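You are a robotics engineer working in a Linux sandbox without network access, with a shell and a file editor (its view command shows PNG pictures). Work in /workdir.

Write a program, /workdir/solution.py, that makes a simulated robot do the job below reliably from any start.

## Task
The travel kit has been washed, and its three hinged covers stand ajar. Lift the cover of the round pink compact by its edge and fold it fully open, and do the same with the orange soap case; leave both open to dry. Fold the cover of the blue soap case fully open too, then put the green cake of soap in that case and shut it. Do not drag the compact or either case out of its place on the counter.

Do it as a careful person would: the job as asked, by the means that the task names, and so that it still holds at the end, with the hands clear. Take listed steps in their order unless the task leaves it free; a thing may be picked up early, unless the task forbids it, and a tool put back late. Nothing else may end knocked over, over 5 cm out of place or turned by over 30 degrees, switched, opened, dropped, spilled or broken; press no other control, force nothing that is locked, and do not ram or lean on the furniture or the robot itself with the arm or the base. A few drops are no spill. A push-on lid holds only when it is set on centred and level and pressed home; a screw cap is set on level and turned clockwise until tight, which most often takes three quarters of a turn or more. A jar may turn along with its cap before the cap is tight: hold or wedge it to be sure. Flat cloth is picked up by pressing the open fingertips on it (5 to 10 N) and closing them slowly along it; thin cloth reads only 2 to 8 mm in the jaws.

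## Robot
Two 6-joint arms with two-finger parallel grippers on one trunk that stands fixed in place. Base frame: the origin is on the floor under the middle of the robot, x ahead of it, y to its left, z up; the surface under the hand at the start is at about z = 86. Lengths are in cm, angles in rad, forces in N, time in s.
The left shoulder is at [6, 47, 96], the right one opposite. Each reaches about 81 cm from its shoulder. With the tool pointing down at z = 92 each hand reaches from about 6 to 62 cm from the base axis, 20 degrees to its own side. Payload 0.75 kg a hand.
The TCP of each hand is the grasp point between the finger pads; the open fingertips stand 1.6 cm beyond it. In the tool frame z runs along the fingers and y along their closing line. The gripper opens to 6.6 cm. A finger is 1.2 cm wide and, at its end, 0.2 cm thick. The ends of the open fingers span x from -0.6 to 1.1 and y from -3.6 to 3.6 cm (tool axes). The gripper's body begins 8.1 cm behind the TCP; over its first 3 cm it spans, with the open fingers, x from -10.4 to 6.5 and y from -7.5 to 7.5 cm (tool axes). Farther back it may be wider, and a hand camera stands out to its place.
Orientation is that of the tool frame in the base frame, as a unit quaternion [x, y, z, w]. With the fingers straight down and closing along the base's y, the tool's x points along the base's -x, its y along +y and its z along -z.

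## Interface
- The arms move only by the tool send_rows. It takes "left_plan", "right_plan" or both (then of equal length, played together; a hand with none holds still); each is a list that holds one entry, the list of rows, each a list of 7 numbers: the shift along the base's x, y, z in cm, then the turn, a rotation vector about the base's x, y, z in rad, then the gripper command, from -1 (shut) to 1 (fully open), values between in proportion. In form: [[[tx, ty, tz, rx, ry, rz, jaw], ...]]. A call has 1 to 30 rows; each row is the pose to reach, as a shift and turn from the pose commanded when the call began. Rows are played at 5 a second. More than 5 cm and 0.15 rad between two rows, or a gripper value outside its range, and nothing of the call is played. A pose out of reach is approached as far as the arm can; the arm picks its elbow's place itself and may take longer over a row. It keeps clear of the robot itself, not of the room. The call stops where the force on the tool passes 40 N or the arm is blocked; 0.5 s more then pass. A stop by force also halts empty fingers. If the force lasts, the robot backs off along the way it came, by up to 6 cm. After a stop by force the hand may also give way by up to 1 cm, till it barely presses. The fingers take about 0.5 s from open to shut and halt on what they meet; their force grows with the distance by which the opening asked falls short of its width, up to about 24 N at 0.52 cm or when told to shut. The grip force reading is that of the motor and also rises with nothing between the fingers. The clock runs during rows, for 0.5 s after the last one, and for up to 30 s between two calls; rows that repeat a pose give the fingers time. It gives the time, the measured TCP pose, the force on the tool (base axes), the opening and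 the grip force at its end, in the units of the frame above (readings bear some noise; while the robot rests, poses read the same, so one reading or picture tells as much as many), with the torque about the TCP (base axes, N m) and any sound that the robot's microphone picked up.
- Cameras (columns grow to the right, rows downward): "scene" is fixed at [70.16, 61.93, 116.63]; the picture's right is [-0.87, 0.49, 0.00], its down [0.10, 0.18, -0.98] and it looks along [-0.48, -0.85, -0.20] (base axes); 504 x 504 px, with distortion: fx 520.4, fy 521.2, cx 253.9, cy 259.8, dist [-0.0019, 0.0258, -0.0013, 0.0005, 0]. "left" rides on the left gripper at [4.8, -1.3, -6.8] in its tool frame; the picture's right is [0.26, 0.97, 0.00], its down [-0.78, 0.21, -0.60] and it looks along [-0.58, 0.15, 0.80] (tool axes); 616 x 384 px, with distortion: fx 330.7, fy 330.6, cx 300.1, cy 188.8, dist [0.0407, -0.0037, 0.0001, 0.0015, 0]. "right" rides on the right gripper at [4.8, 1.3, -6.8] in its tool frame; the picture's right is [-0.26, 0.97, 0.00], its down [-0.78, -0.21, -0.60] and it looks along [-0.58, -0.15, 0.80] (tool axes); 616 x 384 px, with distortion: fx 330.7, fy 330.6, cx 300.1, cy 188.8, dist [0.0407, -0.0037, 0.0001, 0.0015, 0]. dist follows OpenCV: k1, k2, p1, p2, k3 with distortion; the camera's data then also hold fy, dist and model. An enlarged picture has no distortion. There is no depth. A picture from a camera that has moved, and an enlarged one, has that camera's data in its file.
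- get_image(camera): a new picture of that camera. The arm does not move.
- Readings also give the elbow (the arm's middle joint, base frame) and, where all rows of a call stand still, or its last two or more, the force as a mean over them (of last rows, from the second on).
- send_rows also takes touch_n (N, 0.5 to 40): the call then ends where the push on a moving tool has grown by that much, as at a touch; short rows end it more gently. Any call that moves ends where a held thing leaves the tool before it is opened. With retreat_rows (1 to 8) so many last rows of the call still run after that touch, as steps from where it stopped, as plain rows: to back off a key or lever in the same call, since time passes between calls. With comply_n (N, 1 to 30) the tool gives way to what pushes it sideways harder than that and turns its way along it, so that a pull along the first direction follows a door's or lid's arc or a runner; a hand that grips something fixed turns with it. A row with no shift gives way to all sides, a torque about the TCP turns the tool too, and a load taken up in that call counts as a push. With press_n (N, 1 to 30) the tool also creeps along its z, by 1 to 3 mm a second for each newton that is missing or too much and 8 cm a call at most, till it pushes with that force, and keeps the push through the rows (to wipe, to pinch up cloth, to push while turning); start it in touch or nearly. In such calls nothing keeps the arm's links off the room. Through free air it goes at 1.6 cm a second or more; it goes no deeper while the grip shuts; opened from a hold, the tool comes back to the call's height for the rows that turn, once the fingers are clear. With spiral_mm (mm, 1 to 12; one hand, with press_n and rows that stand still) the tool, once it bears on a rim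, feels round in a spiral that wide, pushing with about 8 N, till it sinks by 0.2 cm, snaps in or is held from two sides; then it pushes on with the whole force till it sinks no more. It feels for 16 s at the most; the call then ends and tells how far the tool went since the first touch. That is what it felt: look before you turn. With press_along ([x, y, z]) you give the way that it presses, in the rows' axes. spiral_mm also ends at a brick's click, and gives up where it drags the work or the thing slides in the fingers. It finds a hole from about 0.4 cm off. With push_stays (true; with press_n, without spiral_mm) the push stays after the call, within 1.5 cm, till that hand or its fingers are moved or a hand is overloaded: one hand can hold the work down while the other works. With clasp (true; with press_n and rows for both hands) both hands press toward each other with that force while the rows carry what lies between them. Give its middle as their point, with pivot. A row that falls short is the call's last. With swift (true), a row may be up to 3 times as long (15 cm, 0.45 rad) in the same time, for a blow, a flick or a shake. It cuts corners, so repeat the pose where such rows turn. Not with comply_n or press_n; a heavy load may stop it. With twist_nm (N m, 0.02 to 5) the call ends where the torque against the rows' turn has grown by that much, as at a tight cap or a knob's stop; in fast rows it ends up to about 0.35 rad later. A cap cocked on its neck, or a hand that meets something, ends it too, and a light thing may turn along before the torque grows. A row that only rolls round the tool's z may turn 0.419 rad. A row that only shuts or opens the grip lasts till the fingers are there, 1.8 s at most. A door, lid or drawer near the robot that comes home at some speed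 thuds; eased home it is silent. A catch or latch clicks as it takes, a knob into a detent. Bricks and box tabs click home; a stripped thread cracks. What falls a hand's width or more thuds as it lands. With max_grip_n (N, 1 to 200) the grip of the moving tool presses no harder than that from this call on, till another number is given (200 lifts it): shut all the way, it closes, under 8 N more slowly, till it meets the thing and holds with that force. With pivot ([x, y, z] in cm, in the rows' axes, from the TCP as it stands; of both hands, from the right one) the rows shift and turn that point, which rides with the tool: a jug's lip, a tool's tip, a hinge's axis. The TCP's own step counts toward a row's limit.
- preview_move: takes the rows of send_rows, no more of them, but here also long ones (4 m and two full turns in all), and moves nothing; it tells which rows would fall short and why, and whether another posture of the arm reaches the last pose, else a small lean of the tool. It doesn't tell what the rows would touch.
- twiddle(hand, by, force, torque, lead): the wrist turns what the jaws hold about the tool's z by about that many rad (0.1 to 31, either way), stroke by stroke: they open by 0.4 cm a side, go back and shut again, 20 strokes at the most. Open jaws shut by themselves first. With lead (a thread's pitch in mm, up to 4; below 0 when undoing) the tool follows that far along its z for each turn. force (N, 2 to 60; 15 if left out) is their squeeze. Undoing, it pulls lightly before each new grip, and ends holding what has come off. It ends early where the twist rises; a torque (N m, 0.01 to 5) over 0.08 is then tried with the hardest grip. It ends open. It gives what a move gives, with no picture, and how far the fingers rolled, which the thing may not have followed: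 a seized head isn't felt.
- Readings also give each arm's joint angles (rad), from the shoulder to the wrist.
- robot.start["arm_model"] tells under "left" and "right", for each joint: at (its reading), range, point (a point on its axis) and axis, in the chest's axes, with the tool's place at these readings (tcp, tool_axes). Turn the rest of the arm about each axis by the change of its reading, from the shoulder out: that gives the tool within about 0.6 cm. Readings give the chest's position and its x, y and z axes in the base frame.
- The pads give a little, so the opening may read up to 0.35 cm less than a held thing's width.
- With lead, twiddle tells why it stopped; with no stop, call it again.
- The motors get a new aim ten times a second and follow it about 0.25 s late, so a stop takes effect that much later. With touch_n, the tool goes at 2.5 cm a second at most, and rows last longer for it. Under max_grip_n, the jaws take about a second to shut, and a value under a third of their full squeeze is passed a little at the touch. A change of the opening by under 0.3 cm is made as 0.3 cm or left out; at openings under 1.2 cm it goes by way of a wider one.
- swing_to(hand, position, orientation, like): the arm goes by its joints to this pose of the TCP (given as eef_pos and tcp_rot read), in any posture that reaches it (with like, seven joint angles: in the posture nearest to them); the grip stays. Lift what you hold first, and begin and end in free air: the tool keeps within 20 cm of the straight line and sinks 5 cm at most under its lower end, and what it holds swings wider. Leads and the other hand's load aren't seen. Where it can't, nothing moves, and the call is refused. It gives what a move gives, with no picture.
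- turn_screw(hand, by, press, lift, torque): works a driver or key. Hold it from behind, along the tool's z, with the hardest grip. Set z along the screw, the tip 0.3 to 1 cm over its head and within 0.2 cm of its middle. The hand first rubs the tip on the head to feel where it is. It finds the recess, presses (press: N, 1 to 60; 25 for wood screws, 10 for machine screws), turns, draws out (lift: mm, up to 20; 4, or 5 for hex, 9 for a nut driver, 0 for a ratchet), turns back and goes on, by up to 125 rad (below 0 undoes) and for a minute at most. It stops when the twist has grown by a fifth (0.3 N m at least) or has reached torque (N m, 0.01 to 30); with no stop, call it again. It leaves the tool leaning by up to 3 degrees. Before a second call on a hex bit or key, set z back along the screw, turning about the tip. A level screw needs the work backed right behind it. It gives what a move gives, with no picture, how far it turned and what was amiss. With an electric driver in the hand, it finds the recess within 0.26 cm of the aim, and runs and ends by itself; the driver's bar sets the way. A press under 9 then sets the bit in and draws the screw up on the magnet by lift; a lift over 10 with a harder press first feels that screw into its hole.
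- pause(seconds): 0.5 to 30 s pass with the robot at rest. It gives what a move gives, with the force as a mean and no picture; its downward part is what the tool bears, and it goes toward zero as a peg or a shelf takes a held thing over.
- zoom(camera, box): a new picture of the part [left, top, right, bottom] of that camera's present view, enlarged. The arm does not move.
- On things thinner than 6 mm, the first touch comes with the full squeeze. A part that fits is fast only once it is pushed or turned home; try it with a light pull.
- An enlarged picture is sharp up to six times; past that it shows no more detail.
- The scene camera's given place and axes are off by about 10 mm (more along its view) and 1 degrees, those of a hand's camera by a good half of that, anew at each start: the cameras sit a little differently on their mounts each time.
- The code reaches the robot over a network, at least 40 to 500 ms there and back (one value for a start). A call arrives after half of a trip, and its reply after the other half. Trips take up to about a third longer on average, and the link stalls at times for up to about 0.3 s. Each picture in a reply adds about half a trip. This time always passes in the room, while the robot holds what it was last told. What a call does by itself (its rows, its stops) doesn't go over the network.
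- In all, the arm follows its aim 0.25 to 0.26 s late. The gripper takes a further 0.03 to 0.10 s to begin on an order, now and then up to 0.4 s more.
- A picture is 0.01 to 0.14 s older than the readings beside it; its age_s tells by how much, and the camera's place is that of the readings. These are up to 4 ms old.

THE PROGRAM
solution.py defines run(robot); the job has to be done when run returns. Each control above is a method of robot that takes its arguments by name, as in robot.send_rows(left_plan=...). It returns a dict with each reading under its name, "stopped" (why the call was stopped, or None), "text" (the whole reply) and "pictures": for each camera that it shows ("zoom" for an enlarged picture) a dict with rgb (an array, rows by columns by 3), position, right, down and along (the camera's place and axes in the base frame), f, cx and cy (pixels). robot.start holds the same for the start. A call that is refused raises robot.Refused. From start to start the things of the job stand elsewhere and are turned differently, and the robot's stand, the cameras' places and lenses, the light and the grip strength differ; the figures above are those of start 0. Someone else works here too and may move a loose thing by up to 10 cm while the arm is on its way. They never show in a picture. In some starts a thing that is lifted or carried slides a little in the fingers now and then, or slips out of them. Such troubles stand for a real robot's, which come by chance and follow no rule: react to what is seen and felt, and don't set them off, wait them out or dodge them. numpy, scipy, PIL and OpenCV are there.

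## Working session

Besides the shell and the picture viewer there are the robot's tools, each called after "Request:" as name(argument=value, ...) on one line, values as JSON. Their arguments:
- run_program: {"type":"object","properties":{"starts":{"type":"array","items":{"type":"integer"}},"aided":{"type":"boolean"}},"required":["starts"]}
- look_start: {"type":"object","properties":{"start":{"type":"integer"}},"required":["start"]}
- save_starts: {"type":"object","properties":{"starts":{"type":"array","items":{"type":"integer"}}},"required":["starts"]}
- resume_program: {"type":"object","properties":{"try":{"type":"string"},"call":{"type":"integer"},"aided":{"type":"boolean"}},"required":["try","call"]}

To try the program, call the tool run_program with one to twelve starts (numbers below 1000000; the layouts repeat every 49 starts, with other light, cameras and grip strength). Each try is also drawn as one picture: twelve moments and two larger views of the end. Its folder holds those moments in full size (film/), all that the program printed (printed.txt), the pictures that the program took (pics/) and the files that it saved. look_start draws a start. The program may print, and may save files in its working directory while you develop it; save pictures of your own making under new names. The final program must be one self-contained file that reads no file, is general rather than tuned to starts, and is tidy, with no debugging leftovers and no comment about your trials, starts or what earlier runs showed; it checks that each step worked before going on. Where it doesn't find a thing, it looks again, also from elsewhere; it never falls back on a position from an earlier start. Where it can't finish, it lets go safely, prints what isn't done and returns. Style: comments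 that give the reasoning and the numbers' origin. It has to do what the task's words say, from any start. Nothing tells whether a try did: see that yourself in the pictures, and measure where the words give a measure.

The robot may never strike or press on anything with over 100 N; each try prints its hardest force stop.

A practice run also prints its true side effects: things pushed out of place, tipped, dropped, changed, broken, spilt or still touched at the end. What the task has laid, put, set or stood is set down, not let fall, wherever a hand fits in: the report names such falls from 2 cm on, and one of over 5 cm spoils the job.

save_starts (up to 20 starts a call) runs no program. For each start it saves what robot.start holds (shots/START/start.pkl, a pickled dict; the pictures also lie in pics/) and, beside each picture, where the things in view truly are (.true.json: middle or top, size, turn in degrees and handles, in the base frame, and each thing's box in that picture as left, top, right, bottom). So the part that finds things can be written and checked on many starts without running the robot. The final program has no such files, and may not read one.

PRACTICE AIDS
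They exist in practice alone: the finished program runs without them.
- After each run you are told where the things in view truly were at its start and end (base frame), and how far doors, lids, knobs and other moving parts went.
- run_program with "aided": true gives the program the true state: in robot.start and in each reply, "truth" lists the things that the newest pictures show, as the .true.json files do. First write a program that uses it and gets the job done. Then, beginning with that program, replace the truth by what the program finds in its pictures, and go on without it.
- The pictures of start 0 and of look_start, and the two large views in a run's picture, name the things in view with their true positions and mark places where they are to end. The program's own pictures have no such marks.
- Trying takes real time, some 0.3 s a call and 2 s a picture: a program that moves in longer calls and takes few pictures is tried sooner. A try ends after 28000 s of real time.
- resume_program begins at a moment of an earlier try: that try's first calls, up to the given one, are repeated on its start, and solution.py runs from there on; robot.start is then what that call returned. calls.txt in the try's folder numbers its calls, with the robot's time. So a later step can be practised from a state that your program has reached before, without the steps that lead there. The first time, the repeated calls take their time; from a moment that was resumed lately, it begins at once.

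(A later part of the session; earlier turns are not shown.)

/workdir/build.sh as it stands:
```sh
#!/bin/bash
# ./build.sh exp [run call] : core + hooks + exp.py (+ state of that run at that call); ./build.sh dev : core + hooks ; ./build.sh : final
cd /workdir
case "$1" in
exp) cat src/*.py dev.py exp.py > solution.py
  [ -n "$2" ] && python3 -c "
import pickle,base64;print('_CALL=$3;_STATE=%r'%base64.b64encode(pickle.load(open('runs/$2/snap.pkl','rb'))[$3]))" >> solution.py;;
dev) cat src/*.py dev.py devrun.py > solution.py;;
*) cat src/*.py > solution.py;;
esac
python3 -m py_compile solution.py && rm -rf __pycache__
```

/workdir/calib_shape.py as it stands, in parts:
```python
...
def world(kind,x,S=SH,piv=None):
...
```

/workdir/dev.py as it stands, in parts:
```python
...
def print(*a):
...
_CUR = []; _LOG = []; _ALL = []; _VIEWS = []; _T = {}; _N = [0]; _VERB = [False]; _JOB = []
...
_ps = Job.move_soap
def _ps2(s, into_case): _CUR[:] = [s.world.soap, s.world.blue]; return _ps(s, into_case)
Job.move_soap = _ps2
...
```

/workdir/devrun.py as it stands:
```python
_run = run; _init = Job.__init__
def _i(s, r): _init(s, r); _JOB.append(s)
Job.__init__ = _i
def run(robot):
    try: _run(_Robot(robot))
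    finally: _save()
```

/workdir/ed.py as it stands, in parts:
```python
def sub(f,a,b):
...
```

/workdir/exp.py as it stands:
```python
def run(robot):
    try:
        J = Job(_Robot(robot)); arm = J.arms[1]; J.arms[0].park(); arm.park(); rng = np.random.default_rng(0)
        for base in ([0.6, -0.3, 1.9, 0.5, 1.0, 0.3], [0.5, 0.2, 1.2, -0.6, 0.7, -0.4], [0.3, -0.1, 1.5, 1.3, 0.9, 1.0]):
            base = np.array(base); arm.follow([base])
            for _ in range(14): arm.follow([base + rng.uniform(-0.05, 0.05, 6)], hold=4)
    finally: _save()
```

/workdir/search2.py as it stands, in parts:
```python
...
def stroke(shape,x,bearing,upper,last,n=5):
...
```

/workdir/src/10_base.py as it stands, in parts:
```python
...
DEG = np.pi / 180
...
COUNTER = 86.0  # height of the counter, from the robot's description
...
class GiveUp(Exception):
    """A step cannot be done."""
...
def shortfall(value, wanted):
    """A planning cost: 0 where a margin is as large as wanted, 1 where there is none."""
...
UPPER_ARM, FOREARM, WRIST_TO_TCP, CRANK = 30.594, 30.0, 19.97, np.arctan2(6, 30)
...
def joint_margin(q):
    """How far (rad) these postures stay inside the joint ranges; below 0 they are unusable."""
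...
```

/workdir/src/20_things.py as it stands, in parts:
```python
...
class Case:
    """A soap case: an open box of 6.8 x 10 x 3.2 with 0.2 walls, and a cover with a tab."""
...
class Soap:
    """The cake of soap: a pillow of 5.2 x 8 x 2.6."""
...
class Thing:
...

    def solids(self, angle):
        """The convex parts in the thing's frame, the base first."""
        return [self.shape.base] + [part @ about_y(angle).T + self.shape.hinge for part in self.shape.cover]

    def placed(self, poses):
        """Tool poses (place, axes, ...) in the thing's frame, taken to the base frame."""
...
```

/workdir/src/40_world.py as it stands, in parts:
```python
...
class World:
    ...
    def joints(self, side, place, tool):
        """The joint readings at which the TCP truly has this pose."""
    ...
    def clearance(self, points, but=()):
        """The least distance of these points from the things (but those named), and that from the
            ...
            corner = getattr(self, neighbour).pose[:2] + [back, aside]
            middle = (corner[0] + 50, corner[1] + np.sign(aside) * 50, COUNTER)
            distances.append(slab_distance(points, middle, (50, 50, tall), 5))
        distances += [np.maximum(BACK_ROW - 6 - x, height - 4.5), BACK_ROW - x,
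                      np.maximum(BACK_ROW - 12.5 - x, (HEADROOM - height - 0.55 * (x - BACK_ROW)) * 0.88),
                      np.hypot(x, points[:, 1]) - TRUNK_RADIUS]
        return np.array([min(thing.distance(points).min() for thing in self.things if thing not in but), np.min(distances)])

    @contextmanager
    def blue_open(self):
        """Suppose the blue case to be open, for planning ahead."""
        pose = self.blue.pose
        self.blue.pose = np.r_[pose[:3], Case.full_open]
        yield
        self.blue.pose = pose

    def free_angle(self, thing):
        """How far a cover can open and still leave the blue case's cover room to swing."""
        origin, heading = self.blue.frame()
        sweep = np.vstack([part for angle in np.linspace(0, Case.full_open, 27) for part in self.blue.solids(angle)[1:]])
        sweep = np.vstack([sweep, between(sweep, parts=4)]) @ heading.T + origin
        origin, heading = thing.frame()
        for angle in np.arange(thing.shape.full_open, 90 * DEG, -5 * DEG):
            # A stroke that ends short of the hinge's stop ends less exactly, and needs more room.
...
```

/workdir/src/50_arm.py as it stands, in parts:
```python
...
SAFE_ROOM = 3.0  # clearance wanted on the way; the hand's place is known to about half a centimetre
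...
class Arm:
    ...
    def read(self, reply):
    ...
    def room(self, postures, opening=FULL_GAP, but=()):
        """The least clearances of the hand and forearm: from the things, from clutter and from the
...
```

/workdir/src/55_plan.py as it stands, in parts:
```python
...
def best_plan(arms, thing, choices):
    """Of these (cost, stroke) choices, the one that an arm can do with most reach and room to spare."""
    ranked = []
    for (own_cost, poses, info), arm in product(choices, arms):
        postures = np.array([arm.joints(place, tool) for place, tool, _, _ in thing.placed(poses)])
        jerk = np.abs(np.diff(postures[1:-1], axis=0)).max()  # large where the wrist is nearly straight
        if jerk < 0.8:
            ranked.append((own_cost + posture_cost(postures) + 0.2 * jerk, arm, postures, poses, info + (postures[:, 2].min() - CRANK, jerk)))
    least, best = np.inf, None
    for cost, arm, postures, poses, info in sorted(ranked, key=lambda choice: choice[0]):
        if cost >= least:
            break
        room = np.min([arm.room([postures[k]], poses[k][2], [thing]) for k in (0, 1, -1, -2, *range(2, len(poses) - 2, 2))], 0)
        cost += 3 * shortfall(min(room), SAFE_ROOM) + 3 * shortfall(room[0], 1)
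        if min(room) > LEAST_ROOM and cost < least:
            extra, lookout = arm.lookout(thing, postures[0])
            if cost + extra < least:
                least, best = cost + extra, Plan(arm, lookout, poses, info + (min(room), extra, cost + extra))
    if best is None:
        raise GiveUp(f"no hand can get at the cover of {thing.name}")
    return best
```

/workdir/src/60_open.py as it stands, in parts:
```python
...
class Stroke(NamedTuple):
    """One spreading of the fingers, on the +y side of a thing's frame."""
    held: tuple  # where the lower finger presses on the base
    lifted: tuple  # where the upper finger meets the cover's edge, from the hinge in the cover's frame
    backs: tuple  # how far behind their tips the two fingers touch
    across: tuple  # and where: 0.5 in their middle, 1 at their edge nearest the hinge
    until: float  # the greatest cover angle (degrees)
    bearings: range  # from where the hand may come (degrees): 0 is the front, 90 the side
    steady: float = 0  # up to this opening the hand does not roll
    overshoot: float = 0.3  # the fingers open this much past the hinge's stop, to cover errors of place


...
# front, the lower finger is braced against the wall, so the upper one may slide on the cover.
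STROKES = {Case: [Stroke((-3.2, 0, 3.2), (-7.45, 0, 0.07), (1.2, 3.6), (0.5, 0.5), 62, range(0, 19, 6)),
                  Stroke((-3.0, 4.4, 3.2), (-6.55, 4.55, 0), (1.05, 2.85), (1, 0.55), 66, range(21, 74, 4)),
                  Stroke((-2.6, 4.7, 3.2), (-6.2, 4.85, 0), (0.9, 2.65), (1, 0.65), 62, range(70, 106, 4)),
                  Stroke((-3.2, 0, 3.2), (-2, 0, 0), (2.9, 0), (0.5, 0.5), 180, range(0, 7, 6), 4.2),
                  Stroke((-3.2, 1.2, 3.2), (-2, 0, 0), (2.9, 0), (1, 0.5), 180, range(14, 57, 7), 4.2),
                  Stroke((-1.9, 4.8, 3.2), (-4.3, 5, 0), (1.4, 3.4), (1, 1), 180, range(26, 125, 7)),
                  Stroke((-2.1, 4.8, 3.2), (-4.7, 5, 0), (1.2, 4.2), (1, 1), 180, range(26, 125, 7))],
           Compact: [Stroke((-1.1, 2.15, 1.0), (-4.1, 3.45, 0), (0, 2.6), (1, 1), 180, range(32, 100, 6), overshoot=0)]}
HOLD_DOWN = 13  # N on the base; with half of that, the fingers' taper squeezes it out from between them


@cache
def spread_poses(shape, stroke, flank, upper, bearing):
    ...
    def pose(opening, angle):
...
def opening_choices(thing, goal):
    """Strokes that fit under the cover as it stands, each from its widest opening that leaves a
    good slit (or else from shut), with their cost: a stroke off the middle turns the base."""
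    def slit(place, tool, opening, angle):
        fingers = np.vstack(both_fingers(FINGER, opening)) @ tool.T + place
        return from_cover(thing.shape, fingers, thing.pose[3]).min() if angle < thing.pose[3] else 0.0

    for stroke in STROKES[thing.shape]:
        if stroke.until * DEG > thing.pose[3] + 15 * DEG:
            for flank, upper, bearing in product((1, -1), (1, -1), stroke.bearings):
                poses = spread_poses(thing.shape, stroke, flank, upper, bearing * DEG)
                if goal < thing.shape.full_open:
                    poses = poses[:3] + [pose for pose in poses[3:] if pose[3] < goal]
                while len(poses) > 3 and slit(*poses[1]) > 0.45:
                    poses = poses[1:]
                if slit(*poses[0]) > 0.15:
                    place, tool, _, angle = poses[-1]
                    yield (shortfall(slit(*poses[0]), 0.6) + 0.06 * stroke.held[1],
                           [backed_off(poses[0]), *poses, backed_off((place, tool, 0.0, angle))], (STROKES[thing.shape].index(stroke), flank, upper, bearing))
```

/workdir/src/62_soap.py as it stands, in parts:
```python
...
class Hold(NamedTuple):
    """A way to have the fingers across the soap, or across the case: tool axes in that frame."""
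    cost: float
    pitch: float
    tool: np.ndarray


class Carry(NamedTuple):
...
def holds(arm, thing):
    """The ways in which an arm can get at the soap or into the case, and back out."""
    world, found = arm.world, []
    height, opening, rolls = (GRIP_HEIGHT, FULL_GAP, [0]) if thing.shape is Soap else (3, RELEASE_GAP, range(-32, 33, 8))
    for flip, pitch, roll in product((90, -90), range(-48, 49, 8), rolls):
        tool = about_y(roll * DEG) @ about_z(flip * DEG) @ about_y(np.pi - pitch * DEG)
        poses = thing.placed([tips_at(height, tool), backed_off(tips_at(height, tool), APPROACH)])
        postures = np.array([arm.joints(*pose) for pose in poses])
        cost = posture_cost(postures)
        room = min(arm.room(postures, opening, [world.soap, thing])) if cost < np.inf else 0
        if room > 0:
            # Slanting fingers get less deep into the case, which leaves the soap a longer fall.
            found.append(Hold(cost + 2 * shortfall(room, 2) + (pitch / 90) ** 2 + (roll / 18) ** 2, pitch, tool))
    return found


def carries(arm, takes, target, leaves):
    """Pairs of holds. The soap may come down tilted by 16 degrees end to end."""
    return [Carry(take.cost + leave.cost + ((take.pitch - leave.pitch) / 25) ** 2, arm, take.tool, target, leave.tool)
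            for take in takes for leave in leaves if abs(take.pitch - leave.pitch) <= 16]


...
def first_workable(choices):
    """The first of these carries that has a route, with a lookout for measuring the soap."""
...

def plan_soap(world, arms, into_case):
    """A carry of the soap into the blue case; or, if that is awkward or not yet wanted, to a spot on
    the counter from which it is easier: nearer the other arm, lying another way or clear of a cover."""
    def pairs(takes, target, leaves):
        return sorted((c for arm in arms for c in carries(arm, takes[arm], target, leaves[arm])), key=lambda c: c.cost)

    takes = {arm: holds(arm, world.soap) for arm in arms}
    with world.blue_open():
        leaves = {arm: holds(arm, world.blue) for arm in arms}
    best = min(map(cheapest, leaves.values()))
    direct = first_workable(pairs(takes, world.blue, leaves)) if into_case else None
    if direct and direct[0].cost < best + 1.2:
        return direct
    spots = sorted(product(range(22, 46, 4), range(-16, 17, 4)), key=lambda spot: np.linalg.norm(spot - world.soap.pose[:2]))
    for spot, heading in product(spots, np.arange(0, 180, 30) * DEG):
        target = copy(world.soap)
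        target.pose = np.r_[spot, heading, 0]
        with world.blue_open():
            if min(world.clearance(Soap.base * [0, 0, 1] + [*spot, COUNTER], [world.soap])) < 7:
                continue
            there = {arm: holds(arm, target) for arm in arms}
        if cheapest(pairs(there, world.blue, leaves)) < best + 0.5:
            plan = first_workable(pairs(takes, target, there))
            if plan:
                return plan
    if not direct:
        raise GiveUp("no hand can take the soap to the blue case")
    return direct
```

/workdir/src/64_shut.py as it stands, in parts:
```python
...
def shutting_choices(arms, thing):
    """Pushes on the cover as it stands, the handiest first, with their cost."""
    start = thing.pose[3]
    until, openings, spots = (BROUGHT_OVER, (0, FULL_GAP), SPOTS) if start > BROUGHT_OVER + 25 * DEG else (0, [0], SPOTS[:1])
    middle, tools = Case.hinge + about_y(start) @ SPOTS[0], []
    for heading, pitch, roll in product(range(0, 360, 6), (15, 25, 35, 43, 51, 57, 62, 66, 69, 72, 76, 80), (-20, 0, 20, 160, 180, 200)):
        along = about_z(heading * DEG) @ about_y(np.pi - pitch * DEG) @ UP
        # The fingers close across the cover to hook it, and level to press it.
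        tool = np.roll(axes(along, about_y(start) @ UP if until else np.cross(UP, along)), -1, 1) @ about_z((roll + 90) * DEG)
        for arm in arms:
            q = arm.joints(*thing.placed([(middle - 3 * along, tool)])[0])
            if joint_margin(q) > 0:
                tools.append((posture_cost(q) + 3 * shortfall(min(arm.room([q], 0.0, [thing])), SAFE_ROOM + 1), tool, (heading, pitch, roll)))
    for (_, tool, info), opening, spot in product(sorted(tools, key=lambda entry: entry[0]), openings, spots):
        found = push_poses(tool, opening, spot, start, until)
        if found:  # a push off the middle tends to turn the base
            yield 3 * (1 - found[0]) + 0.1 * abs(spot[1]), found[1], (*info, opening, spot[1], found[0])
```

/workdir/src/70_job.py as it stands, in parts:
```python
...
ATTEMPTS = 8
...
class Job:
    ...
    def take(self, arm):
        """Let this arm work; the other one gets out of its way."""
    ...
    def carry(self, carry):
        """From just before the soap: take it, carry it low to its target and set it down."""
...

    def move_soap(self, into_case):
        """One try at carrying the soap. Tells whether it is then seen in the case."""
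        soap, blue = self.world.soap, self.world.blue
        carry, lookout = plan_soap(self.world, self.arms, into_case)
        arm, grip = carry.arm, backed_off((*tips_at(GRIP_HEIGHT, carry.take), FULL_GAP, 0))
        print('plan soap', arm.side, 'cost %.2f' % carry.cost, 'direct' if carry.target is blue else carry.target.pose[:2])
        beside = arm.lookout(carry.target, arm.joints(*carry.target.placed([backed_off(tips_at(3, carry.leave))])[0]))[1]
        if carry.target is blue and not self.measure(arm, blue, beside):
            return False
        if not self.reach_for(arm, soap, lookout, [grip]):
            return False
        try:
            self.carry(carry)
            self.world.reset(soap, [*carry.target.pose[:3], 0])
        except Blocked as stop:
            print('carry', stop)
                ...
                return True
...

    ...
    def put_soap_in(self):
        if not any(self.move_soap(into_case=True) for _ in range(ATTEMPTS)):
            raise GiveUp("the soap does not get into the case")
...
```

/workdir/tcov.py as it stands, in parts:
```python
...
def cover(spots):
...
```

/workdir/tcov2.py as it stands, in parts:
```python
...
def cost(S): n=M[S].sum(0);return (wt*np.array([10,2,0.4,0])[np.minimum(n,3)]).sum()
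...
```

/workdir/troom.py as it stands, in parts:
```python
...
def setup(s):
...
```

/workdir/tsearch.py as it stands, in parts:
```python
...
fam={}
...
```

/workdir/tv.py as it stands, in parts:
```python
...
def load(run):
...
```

```bash
cd /workdir; cat > tsearch2.py <<'E'
from tsearch import *
keep=pickle.load(open('/tmp/keep.pkl','rb'));start=int(sys.argv[1]);names=[k for k,a in keep if a==start]
res={}
base=list(STROKES[Case])
for s in [int(a) for a in sys.argv[2:]]:
    J,W=setup(s);th=W.blue;W.compact.pose[3]=125*DEG;W.orange.pose[3]=W.free_angle(W.orange)-(3*DEG if s==29 else 0);th.pose[3]=(start+1)*DEG;rows=[]
    for k,st in [(k,fam[k]) for k in names]+[('S%d'%i,base[i]) for i in (3,4,5,6)]:
        STROKES[Case]=[st];best=None
        for (c,poses,info),arm in product(opening_choices(th,th.shape.full_open),J.arms):
            if poses[-1][3]<129*DEG: continue
            P=np.array([arm.joints(p,t) for p,t,_,_ in th.placed([poses[0],poses[1],poses[len(poses)//2],poses[-2],poses[-1]])])
            if joint_margin(P)<0.03 or P[:,2].min()-CRANK<0.45 or np.abs(np.diff(P[1:-1],axis=0)).max()>2: continue
            r=np.min([arm.room([q],poses[i][2],[th]) for q,i in zip(P,(0,1,len(poses)//2,-2,-1))],0)
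            if min(r[1:])>0 and (best is None or r[0]>best[0]): best=(r[0],k,arm.side[0],info[1:],P[:,2].min()-CRANK)
        if best: rows.append(best);res[s,k]=best
    rows.sort(key=lambda r:-r[0]);print(s,' | '.join('%.1f %s %s b%d e%.2f'%(r[0],r[1],r[2],r[3][2],r[4]) for r in rows[:4]),'|| old',['%.1f'%r[0] for r in rows if r[1][0]=='S'],flush=True)
pickle.dump(res,open('/tmp/res_%s_%s.pkl'%(start,sys.argv[2]),'wb'))
E
(timeout 500 python3 tsearch2.py 60 28 29 33 8 > /tmp/a.txt & timeout 500 python3 tsearch2.py 60 42 47 48 20 21 > /tmp/b.txt; wait); cat /tmp/a.txt /tmp/b.txt
```

```text
28 0.8 F-2.3 r3.6 1.4/3.4 r b103 e0.51 | 0.5 F-2.3 r4.2 1.4/3.4 r b103 e0.47 | 0.2 F-2.3 r4.2 2.2/4.6 r b103 e0.49 | 0.2 F-2.3 r3.6 1.1/2.2 l b75 e0.52 || old ['-0.2', '-0.2']
29 0.6 F-2.3 r4.2 1.4/3.4 l b19 e0.48 | 0.3 S6 l b26 e0.61 | 0.2 S5 l b26 e0.57 | 0.1 F-2.3 r4.2 2.2/4.6 l b26 e0.63 || old ['0.3', '0.2', '-0.2']
33 0.3 F-2.3 r4.2 1.4/3.4 r b47 e0.56 | 0.3 F-1.2 r3.6 1.4/3.4 r b40 e0.46 | 0.2 F-2.3 r4.2 2.2/4.6 r b47 e0.56 | 0.2 S6 r b47 e0.55 || old ['0.2', '0.2']
8 3.3 S4 r b56 e0.47 | 3.2 F0 r3 2.2/3.2 r b47 e0.47 | 3.2 F0 r3.6 2.2/3.2 r b47 e0.51 | 2.8 F-1.2 r3.6 2.2/3.2 r b47 e0.48 || old ['3.3', '1.6', '0.9']
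42 1.0 F-2.3 r3.6 2.2/3.2 l b26 e0.49 | 0.9 F-1.2 r3.6 2.2/3.2 l b19 e0.46 | 0.8 F0 r5.4 1.2/4.2 r b103 e1.07 | 0.5 F-1.2 r5.4 1.2/4.2 r b110 e1.08 || old ['0.0', '-0.1', '-0.4']
47 2.7 F0 r5.4 1.2/4.2 l b124 e0.99 | 1.2 F-1.2 r4.8 1.2/4.2 l b110 e1.23 | 1.1 F-1.2 r5.4 1.2/4.2 l b131 e0.95 | 1.1 F0 r5.4 2.2/4.6 l b124 e1.05 || old ['0.7', '0.1', '-0.1', '-0.4']
48 2.1 F0 r5.4 1.2/4.2 l b117 e0.47 | 1.3 F-1.2 r4.8 1.2/4.2 r b110 e0.51 | 1.0 S6 r b117 e0.47 | 0.9 F0 r4.2 1.4/3.4 r b103 e0.52 || old ['1.0']
20 2.9 F-2.3 r3.6 2.2/3.2 l b47 e0.49 | 2.0 F-2.3 r3.6 1.4/3.4 l b54 e0.50 | 2.0 F-1.2 r3.6 2.2/3.2 l b47 e0.46 | 1.9 F-2.3 r3.6 1.1/2.2 l b54 e0.70 || old ['1.1', '0.7']
21 1.6 F-1.2 r5.4 2.2/3.2 l b19 e0.58 | 1.6 F-1.2 r5.4 1.4/3.4 l b19 e0.68 | 1.6 F-1.2 r4.8 1.1/2.2 l b19 e0.64 | 1.4 F0 r3.6 2.2/3.2 l b19 e0.71 || old ['1.0', '0.8', '0.8']
```

```bash
cd /workdir; (timeout 550 python3 tsearch2.py 80 28 29 > /tmp/a.txt & timeout 550 python3 tsearch2.py 80 33 42 > /tmp/b.txt; wait); cat /tmp/a.txt /tmp/b.txt
```

```text
28 2.3 F-1.2 r3 1.2/4.2 r b68 e0.54 | 2.0 F-1.2 r3.6 1.1/4.9 r b68 e0.48 | 1.9 F-2.3 r3.6 1.2/4.2 r b82 e0.48 | 1.6 F-1.2 r3 1.4/3.4 r b89 e0.52 || old ['0.9', '0.0']
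29 0.4 F-2.3 r5.4 1.1/4.9 l b26 e0.57 | 0.4 F-2.3 r4.8 1.1/4.9 l b19 e0.50 | 0.3 F-2.3 r4.2 1.2/4.2 l b19 e0.52 | 0.3 F-1.2 r5.4 1.1/4.9 l b26 e0.52 || old ['0.1', '-0.0', '-0.1']
33 1.4 F-1.2 r3 1.2/4.2 r b19 e0.52 | 1.0 F-1.2 r3.6 1.1/4.9 r b26 e0.61 | 1.0 F-2.3 r3 1.4/3.4 r b33 e0.56 | 1.0 F-2.3 r3.6 1.2/4.2 r b33 e0.57 || old ['0.2', '0.0']
42 2.4 F-1.2 r3.6 1.1/4.9 r b33 e0.48 | 1.9 F0 r4.8 1.1/4.9 r b96 e1.02 | 1.9 F-1.2 r3 1.2/4.2 r b33 e0.54 | 1.7 F-1.2 r3.6 2.2/3.2 l b19 e0.46 || old ['0.1', '0.1', '-0.4']
```

```bash
cd /workdir; cat > /tmp/e.py <<'E'
from ed import sub
sub('60_open.py', '''    steady: float = 0  # up to''', '''    cost: float = 0  # for planning: strokes off the middle shift the base, and short levers need more force
    steady: float = 0  # up to''')
s=open('src/60_open.py').read()
a=s.index('STROKES = {Case');b=s.index('HOLD_DOWN =')
s=s[:a]+'''STROKES = {Case: [Stroke((-3.2, 0, 3.2), (-7.45, 0, 0.07), (1.2, 3.6), (0.5, 0.5), 62, range(0, 19, 6)),
                  Stroke((-3.0, 4.4, 3.2), (-6.55, 4.55, 0), (1.05, 2.85), (1, 0.55), 66, range(21, 74, 4), 0.25),
                  Stroke((-2.6, 4.7, 3.2), (-6.2, 4.85, 0), (0.9, 2.65), (1, 0.65), 62, range(70, 106, 4), 0.3),
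                  Stroke((-3.2, 0, 3.2), (-2, 0, 0), (2.9, 0), (0.5, 0.5), 180, range(0, 7, 6), steady=4.2),
                  Stroke((-3.2, 1.2, 3.2), (-2, 0, 0), (2.9, 0), (1, 0.5), 180, range(14, 57, 7), 0.1, steady=4.2),
                  Stroke((-1.9, 4.8, 3.2), (-4.3, 5, 0), (1.4, 3.4), (1, 1), 180, range(26, 125, 7), 0.3),
                  Stroke((-2.1, 4.8, 3.2), (-4.7, 5, 0), (1.2, 4.2), (1, 1), 180, range(26, 125, 7), 0.3),
                  Stroke((0, 4.8, 3.2), (-5.4, 5, 0), (1.2, 4.2), (1, 1), 180, range(89, 132, 7), 1.0),
                  Stroke((-2.3, 4.8, 3.2), (-3.8, 5, 0), (1.4, 3.4), (1, 1), 180, range(19, 111, 7), 1.0),
                  Stroke((-2.3, 4.8, 3.2), (-3.6, 5, 0), (2.2, 3.2), (1, 1), 180, range(19, 62, 7), 1.0)],
           Compact: [Stroke((-1.1, 2.15, 1.0), (-4.1, 3.45, 0), (0, 2.6), (1, 1), 180, range(32, 100, 6), overshoot=0)]}
'''+s[b:]
s=s.replace('0.06 * stroke.held[1]','stroke.cost').replace(", with their cost: a stroke off the middle turns the base.",", with their cost.")
open('src/60_open.py','w').write(s)
sub('55_plan.py','''        cost += 3 * shortfall(min(room), SAFE_ROOM) + 3 * shortfall(room[0], 1)
''','''        # An open case tips over at a touch on its cover, so room from the things counts most.
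        cost += 3 * shortfall(min(room), SAFE_ROOM) + 20 * shortfall(room[0], 1.2)
''')
sub('55_plan.py','info + (min(room), extra','info + (room[0], extra')
# soap planning
sub('40_world.py','''    @contextmanager
    def blue_open(self):
        """Suppose the blue case to be open, for planning ahead."""
        pose = self.blue.pose
        self.blue.pose = np.r_[pose[:3], Case.full_open]
        yield
        self.blue.pose = pose
''','''    def blue_open(self):
        return self.blue.supposed_at(np.r_[self.blue.pose[:3], Case.full_open])
''')
sub('20_things.py','''    def solids(self, angle):''','''    @contextmanager
    def supposed_at(self, pose):
        """Suppose the thing to have another pose, for planning ahead."""
        self.pose, known = pose, self.pose
        yield
        self.pose = known

    def solids(self, angle):''')
sub('62_soap.py','''    pitch: float
    tool: np.ndarray
''','''    pitch: float
    tool: np.ndarray
    wrist: float  # the last joint's angle
''')
sub('62_soap.py','''(roll / 18) ** 2, pitch, tool))''','''(roll / 18) ** 2, pitch, tool, postures[0, 5]))''')
sub('62_soap.py','''    """Pairs of holds. The soap may come down tilted by 16 degrees end to end."""''','''    """Pairs of holds. The soap may come down tilted by 16 degrees end to end. It turns the short
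    way round, which must not lead past the wrist's stop."""''')
sub('62_soap.py','''if abs(take.pitch - leave.pitch) <= 16]''','''if abs(take.pitch - leave.pitch) <= 16 and abs(take.wrist - leave.wrist) < 2.8]''')
s=open('src/62_soap.py').read()
a=s.index('def plan_soap')
s=s[:a]+'''def plan_soap(world, arms, into_case, slack):
    """A carry of the soap into the blue case; or, if that is not yet wanted or costs over `slack` more
    than it need, to a spot on the counter from which it is easier: nearer the other arm, lying another
    way or clear of a cover."""
    def best_carry(takes, target, leaves, limit=np.inf):
        pairs = [carry for arm in arms for carry in carries(arm, takes[arm], target, leaves[arm]) if carry.cost < limit]
        return first_workable(sorted(pairs, key=lambda carry: carry.cost))

    takes = {arm: holds(arm, world.soap) for arm in arms}
    with world.blue_open():
        leaves = {arm: holds(arm, world.blue) for arm in arms}
    least = min(map(cheapest, leaves.values()))
    direct = best_carry(takes, world.blue, leaves) if into_case else None
    if direct and direct[0].cost < least + slack:
        return direct
    spots = sorted(product(range(22, 46, 4), range(-16, 17, 4)), key=lambda spot: np.linalg.norm(spot - world.soap.pose[:2]))
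    for spot, heading in product(spots, np.arange(0, 180, 30) * DEG):
        with world.blue_open(), world.soap.supposed_at(np.r_[spot, heading, 0]):
            if min(world.clearance(Soap.base * [0, 0, 1] + [*spot, COUNTER], [world.soap])) < 7:
                continue
            target, there = copy(world.soap), {arm: holds(arm, world.soap) for arm in arms}
            easy = best_carry(there, world.blue, leaves, least + slack / 2)
        plan = easy and best_carry(takes, target, there)
        if plan:
            return plan
    if not direct:
        raise GiveUp("no hand can take the soap to the blue case")
    return direct
'''
open('src/62_soap.py','w').write(s)
sub('70_job.py','''    def move_soap(self, into_case):''','''    def move_soap(self, into_case, slack=1.2):''')
sub('70_job.py','plan_soap(self.world, self.arms, into_case)','plan_soap(self.world, self.arms, into_case, slack)')
sub('70_job.py','''        if not any(self.move_soap(into_case=True) for _ in range(ATTEMPTS)):''','''        if not any(self.move_soap(True, 1.2 + 0.6 * attempt) for attempt in range(ATTEMPTS)):''')
s=open('dev.py').read()
s=s.replace("def _ps2(s, into_case): _CUR[:] = [s.world.soap, s.world.blue]; return _ps(s, into_case)","def _ps2(s, *a, **k): _CUR[:] = [s.world.soap, s.world.blue]; return _ps(s, *a, **k)")
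open('dev.py','w').write(s)
E
python3 /tmp/e.py; cat tsoap.py; (timeout 550 python3 tplan.py 8 17 20 21 28 29 32 > /tmp/a.txt & timeout 550 python3 tplan.py 33 38 40 42 43 47 48 11 > /tmp/b.txt; wait); cat /tmp/a.txt /tmp/b.txt
```

```text
import pickle,sys,time,glob
exec(''.join(open(f).read() for f in sorted(glob.glob('src/*.py'))))
np.set_printoptions(precision=2,suppress=True,linewidth=200)
L=pickle.load(open('layouts.pkl','rb'))
class R: start=pickle.load(open('shots/0/start.pkl','rb'))
def pr(t): return 'p%.0f r%.0f'%(np.arcsin(-t[2,0]/np.hypot(t[2,0],t[2,2]))/DEG,np.arcsin(abs(t[2,1]))/DEG)
for s in [int(a) for a in sys.argv[1:]]:
    J=Job(R);W=J.world;o=L[s];t=time.time();line='%d'%s
    for k,a in(('compact',125),('orange',130),('blue',130),('soap',0)): W.reset(getattr(W,k),[*o[k][:2],(o[k][2]+90)*DEG,a*DEG])
    try:
      for _ in range(3):
        early=min(cheapest(holds(a,W.soap)) for a in J.arms)>=2.5;W.blue.pose[3]=(30 if early else 130)*DEG;line+=' EARLY'*int(early)
        c,lk=plan_soap(W,J.arms,not early);W.blue.pose[3]=130*DEG;g=tips_at(GRIP_HEIGHT,c.take);soap=(Soap.base-g[0])@g[1];p,T=release_pose(c.target,soap,c.leave);z=(soap@T.T+p)[:,2]
        line+=' | %s c%.1f %s > %s h%.1f'%(c.arm.side[0],c.cost,pr(c.take),pr(c.leave),(z.min()+z.max())/2-86)
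        if c.target is W.blue: break
        line+=' via %.0f %.0f'%tuple(c.target.pose[:2]);W.reset(W.soap,c.target.pose)
    except GiveUp as e: line+=' FAIL'
    print(line,'%.0fs'%(time.time()-t),flush=True)
 8 | r0 b56 | l0 b6 | l3 b6 | r1 b53 | r9 b61 e0.66
17 | r0 b62 | l0 b6 | l3 b6 | r2 b82 r1.0 | r6 b75
20 | r0 b56 | l0 b6 | l3 b0 | l1 b57 r0.2 e0.69 | l9 b61
21 | r0 b56 | l0 b6 | l3 b6 | l1 b33 | l8 b19 r0.9
28 | r0 b62 | l0 b12 | l3 b6 | l2 b90 r1.3 | r8 b103 r0.6 e0.49 x1.0
29 | r0 b56 G105 | l0 b6 | l3 b6 | r0 b0 | r4 b28 r1.1 e0.33
32 | r0 b62 | l0 b6 | l3 b6 | l2 b70 r0.8 | l6 b26
33 | r0 b56 | l0 b6 | l3 b0 | r1 b61 r0.2 e0.44 x1.0 | r8 b47 r0.4 e0.59
38 | r0 b62 | l0 b12 | l3 b6 | l2 b98 e0.47 | r6 b68
40 | r0 b62 | l0 b12 | l3 b6 | r2 b74 r0.8 j0.7 | r6 b68
42 | r0 b50 | l0 b6 | l3 b0 | l0 b18 | l9 b26 r1.0 e0.49
43 | r0 b62 | l0 b6 | l3 b6 | r2 b78 r0.1 e0.38 x1.0 | l6 b124
47 | r0 b62 | l0 b6 | l3 b6 | l0 b0 r0.9 e0.69 | l7 b110 r1.2
48 | r0 b62 | l0 b12 | l3 b6 | r2 b98 r-0.3 e0.37 j0.6 x1.0 | l7 b124 e0.45 j0.8
11 | r0 b50 G105 | l0 b6 | l3 b0 | r1 b69 | r4 b56
```

```bash
cd /workdir; sed -i 's/plan_soap(W,J.arms,not early)/plan_soap(W,J.arms,not early,1.2)/' tsoap.py; (timeout 560 python3 tsoap.py $(seq 0 2 48) > /tmp/a.txt & timeout 560 python3 tsoap.py $(seq 1 2 47) > /tmp/b.txt; wait); cat /tmp/a.txt /tmp/b.txt | sort -n; ./build.sh dev
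```

```text
0 | r c2.3 p-24 r0 > p-24 r24 h4.0 1s
1 | r c1.3 p48 r0 > p48 r8 h3.4 1s
2 | l c0.3 p32 r0 > p32 r0 h2.9 1s
3 | r c0.5 p40 r0 > p40 r0 h3.1 1s
4 | r c0.0 p-8 r0 > p-8 r0 h2.6 1s
5 | l c0.4 p32 r0 > p32 r0 h2.9 1s
6 | r c1.6 p-32 r0 > p-40 r16 h3.8 1s
7 | r c0.0 p8 r0 > p8 r0 h1.3 via 38 -12 | l c1.2 p48 r0 > p40 r8 h3.2 1s
8 | l c1.1 p16 r0 > p16 r16 h3.4 1s
9 | r c1.3 p-40 r0 > p-40 r8 h3.3 2s
10 | r c0.9 p40 r0 > p40 r8 h3.2 1s
11 | r c0.9 p48 r0 > p48 r8 h3.4 1s
12 | l c0.4 p32 r0 > p32 r0 h2.9 1s
13 | r c0.6 p40 r0 > p40 r0 h3.1 1s
14 | r c0.1 p-16 r0 > p-16 r0 h2.7 2s
15 | l c0.2 p-24 r0 > p-24 r0 h2.8 1s
16 | r c0.1 p16 r0 > p16 r0 h2.7 1s
17 EARLY | l c0.2 p24 r0 > p24 r0 h1.3 via 26 8 | l c0.3 p24 r0 > p16 r0 h2.7 4s
18 | l c0.3 p32 r0 > p32 r0 h2.9 1s
19 | l c0.2 p16 r0 > p16 r0 h2.7 1s
20 | l c1.6 p48 r0 > p48 r0 h3.2 1s
21 | l c0.4 p24 r0 > p16 r0 h2.7 1s
22 | l c0.6 p32 r0 > p32 r8 h3.1 1s
23 | l c0.2 p24 r0 > p24 r0 h2.8 1s
24 | r c0.4 p32 r0 > p32 r0 h2.9 1s
25 | l c0.6 p32 r0 > p40 r0 h3.1 1s
26 | r c0.0 p8 r0 > p8 r0 h1.3 via 38 -12 | l c1.3 p48 r0 > p48 r8 h3.4 2s
27 | l c0.0 p0 r0 > p0 r0 h2.5 1s
28 | r c2.8 p-40 r0 > p-32 r0 h1.6 via 38 0 | l c1.0 p32 r0 > p40 r8 h3.2 3s
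29 | r c0.0 p8 r0 > p8 r0 h1.3 via 38 -8 | l c2.4 p32 r0 > p16 r16 h3.4 4s
30 | r c0.3 p8 r0 > p8 r8 h2.7 1s
31 | l c0.2 p24 r0 > p24 r0 h2.8 1s
32 | l c0.2 p24 r0 > p24 r0 h2.8 2s
33 | r c0.6 p-32 r0 > p-32 r8 h3.2 2s
34 | l c0.2 p24 r0 > p24 r0 h2.8 1s
35 | r c0.1 p16 r0 > p16 r0 h2.7 1s
36 | r c0.3 p-24 r0 > p-24 r0 h2.8 1s
37 | r c0.1 p16 r0 > p16 r0 h2.7 1s
38 | r c0.4 p24 r0 > p32 r0 h2.9 2s
39 | r c0.1 p-8 r0 > p-8 r0 h2.6 2s
40 | r c0.8 p48 r0 > p48 r0 h3.2 1s
41 | r c0.2 p24 r0 > p24 r0 h2.8 1s
42 | r c0.7 p-32 r0 > p-40 r8 h3.3 1s
43 | l c0.8 p-32 r0 > p-32 r8 h3.2 1s
44 | r c0.3 p32 r0 > p32 r0 h2.9 1s
45 | r c2.1 p24 r0 > p24 r24 h3.9 1s
46 | l c0.2 p-24 r0 > p-24 r0 h2.8 1s
47 | l c0.9 p40 r0 > p32 r0 h2.9 1s
48 | r c0.3 p-24 r0 > p-24 r0 h1.3 via 42 -4 | l c3.0 p24 r0 > p8 r24 h3.8 7s
```

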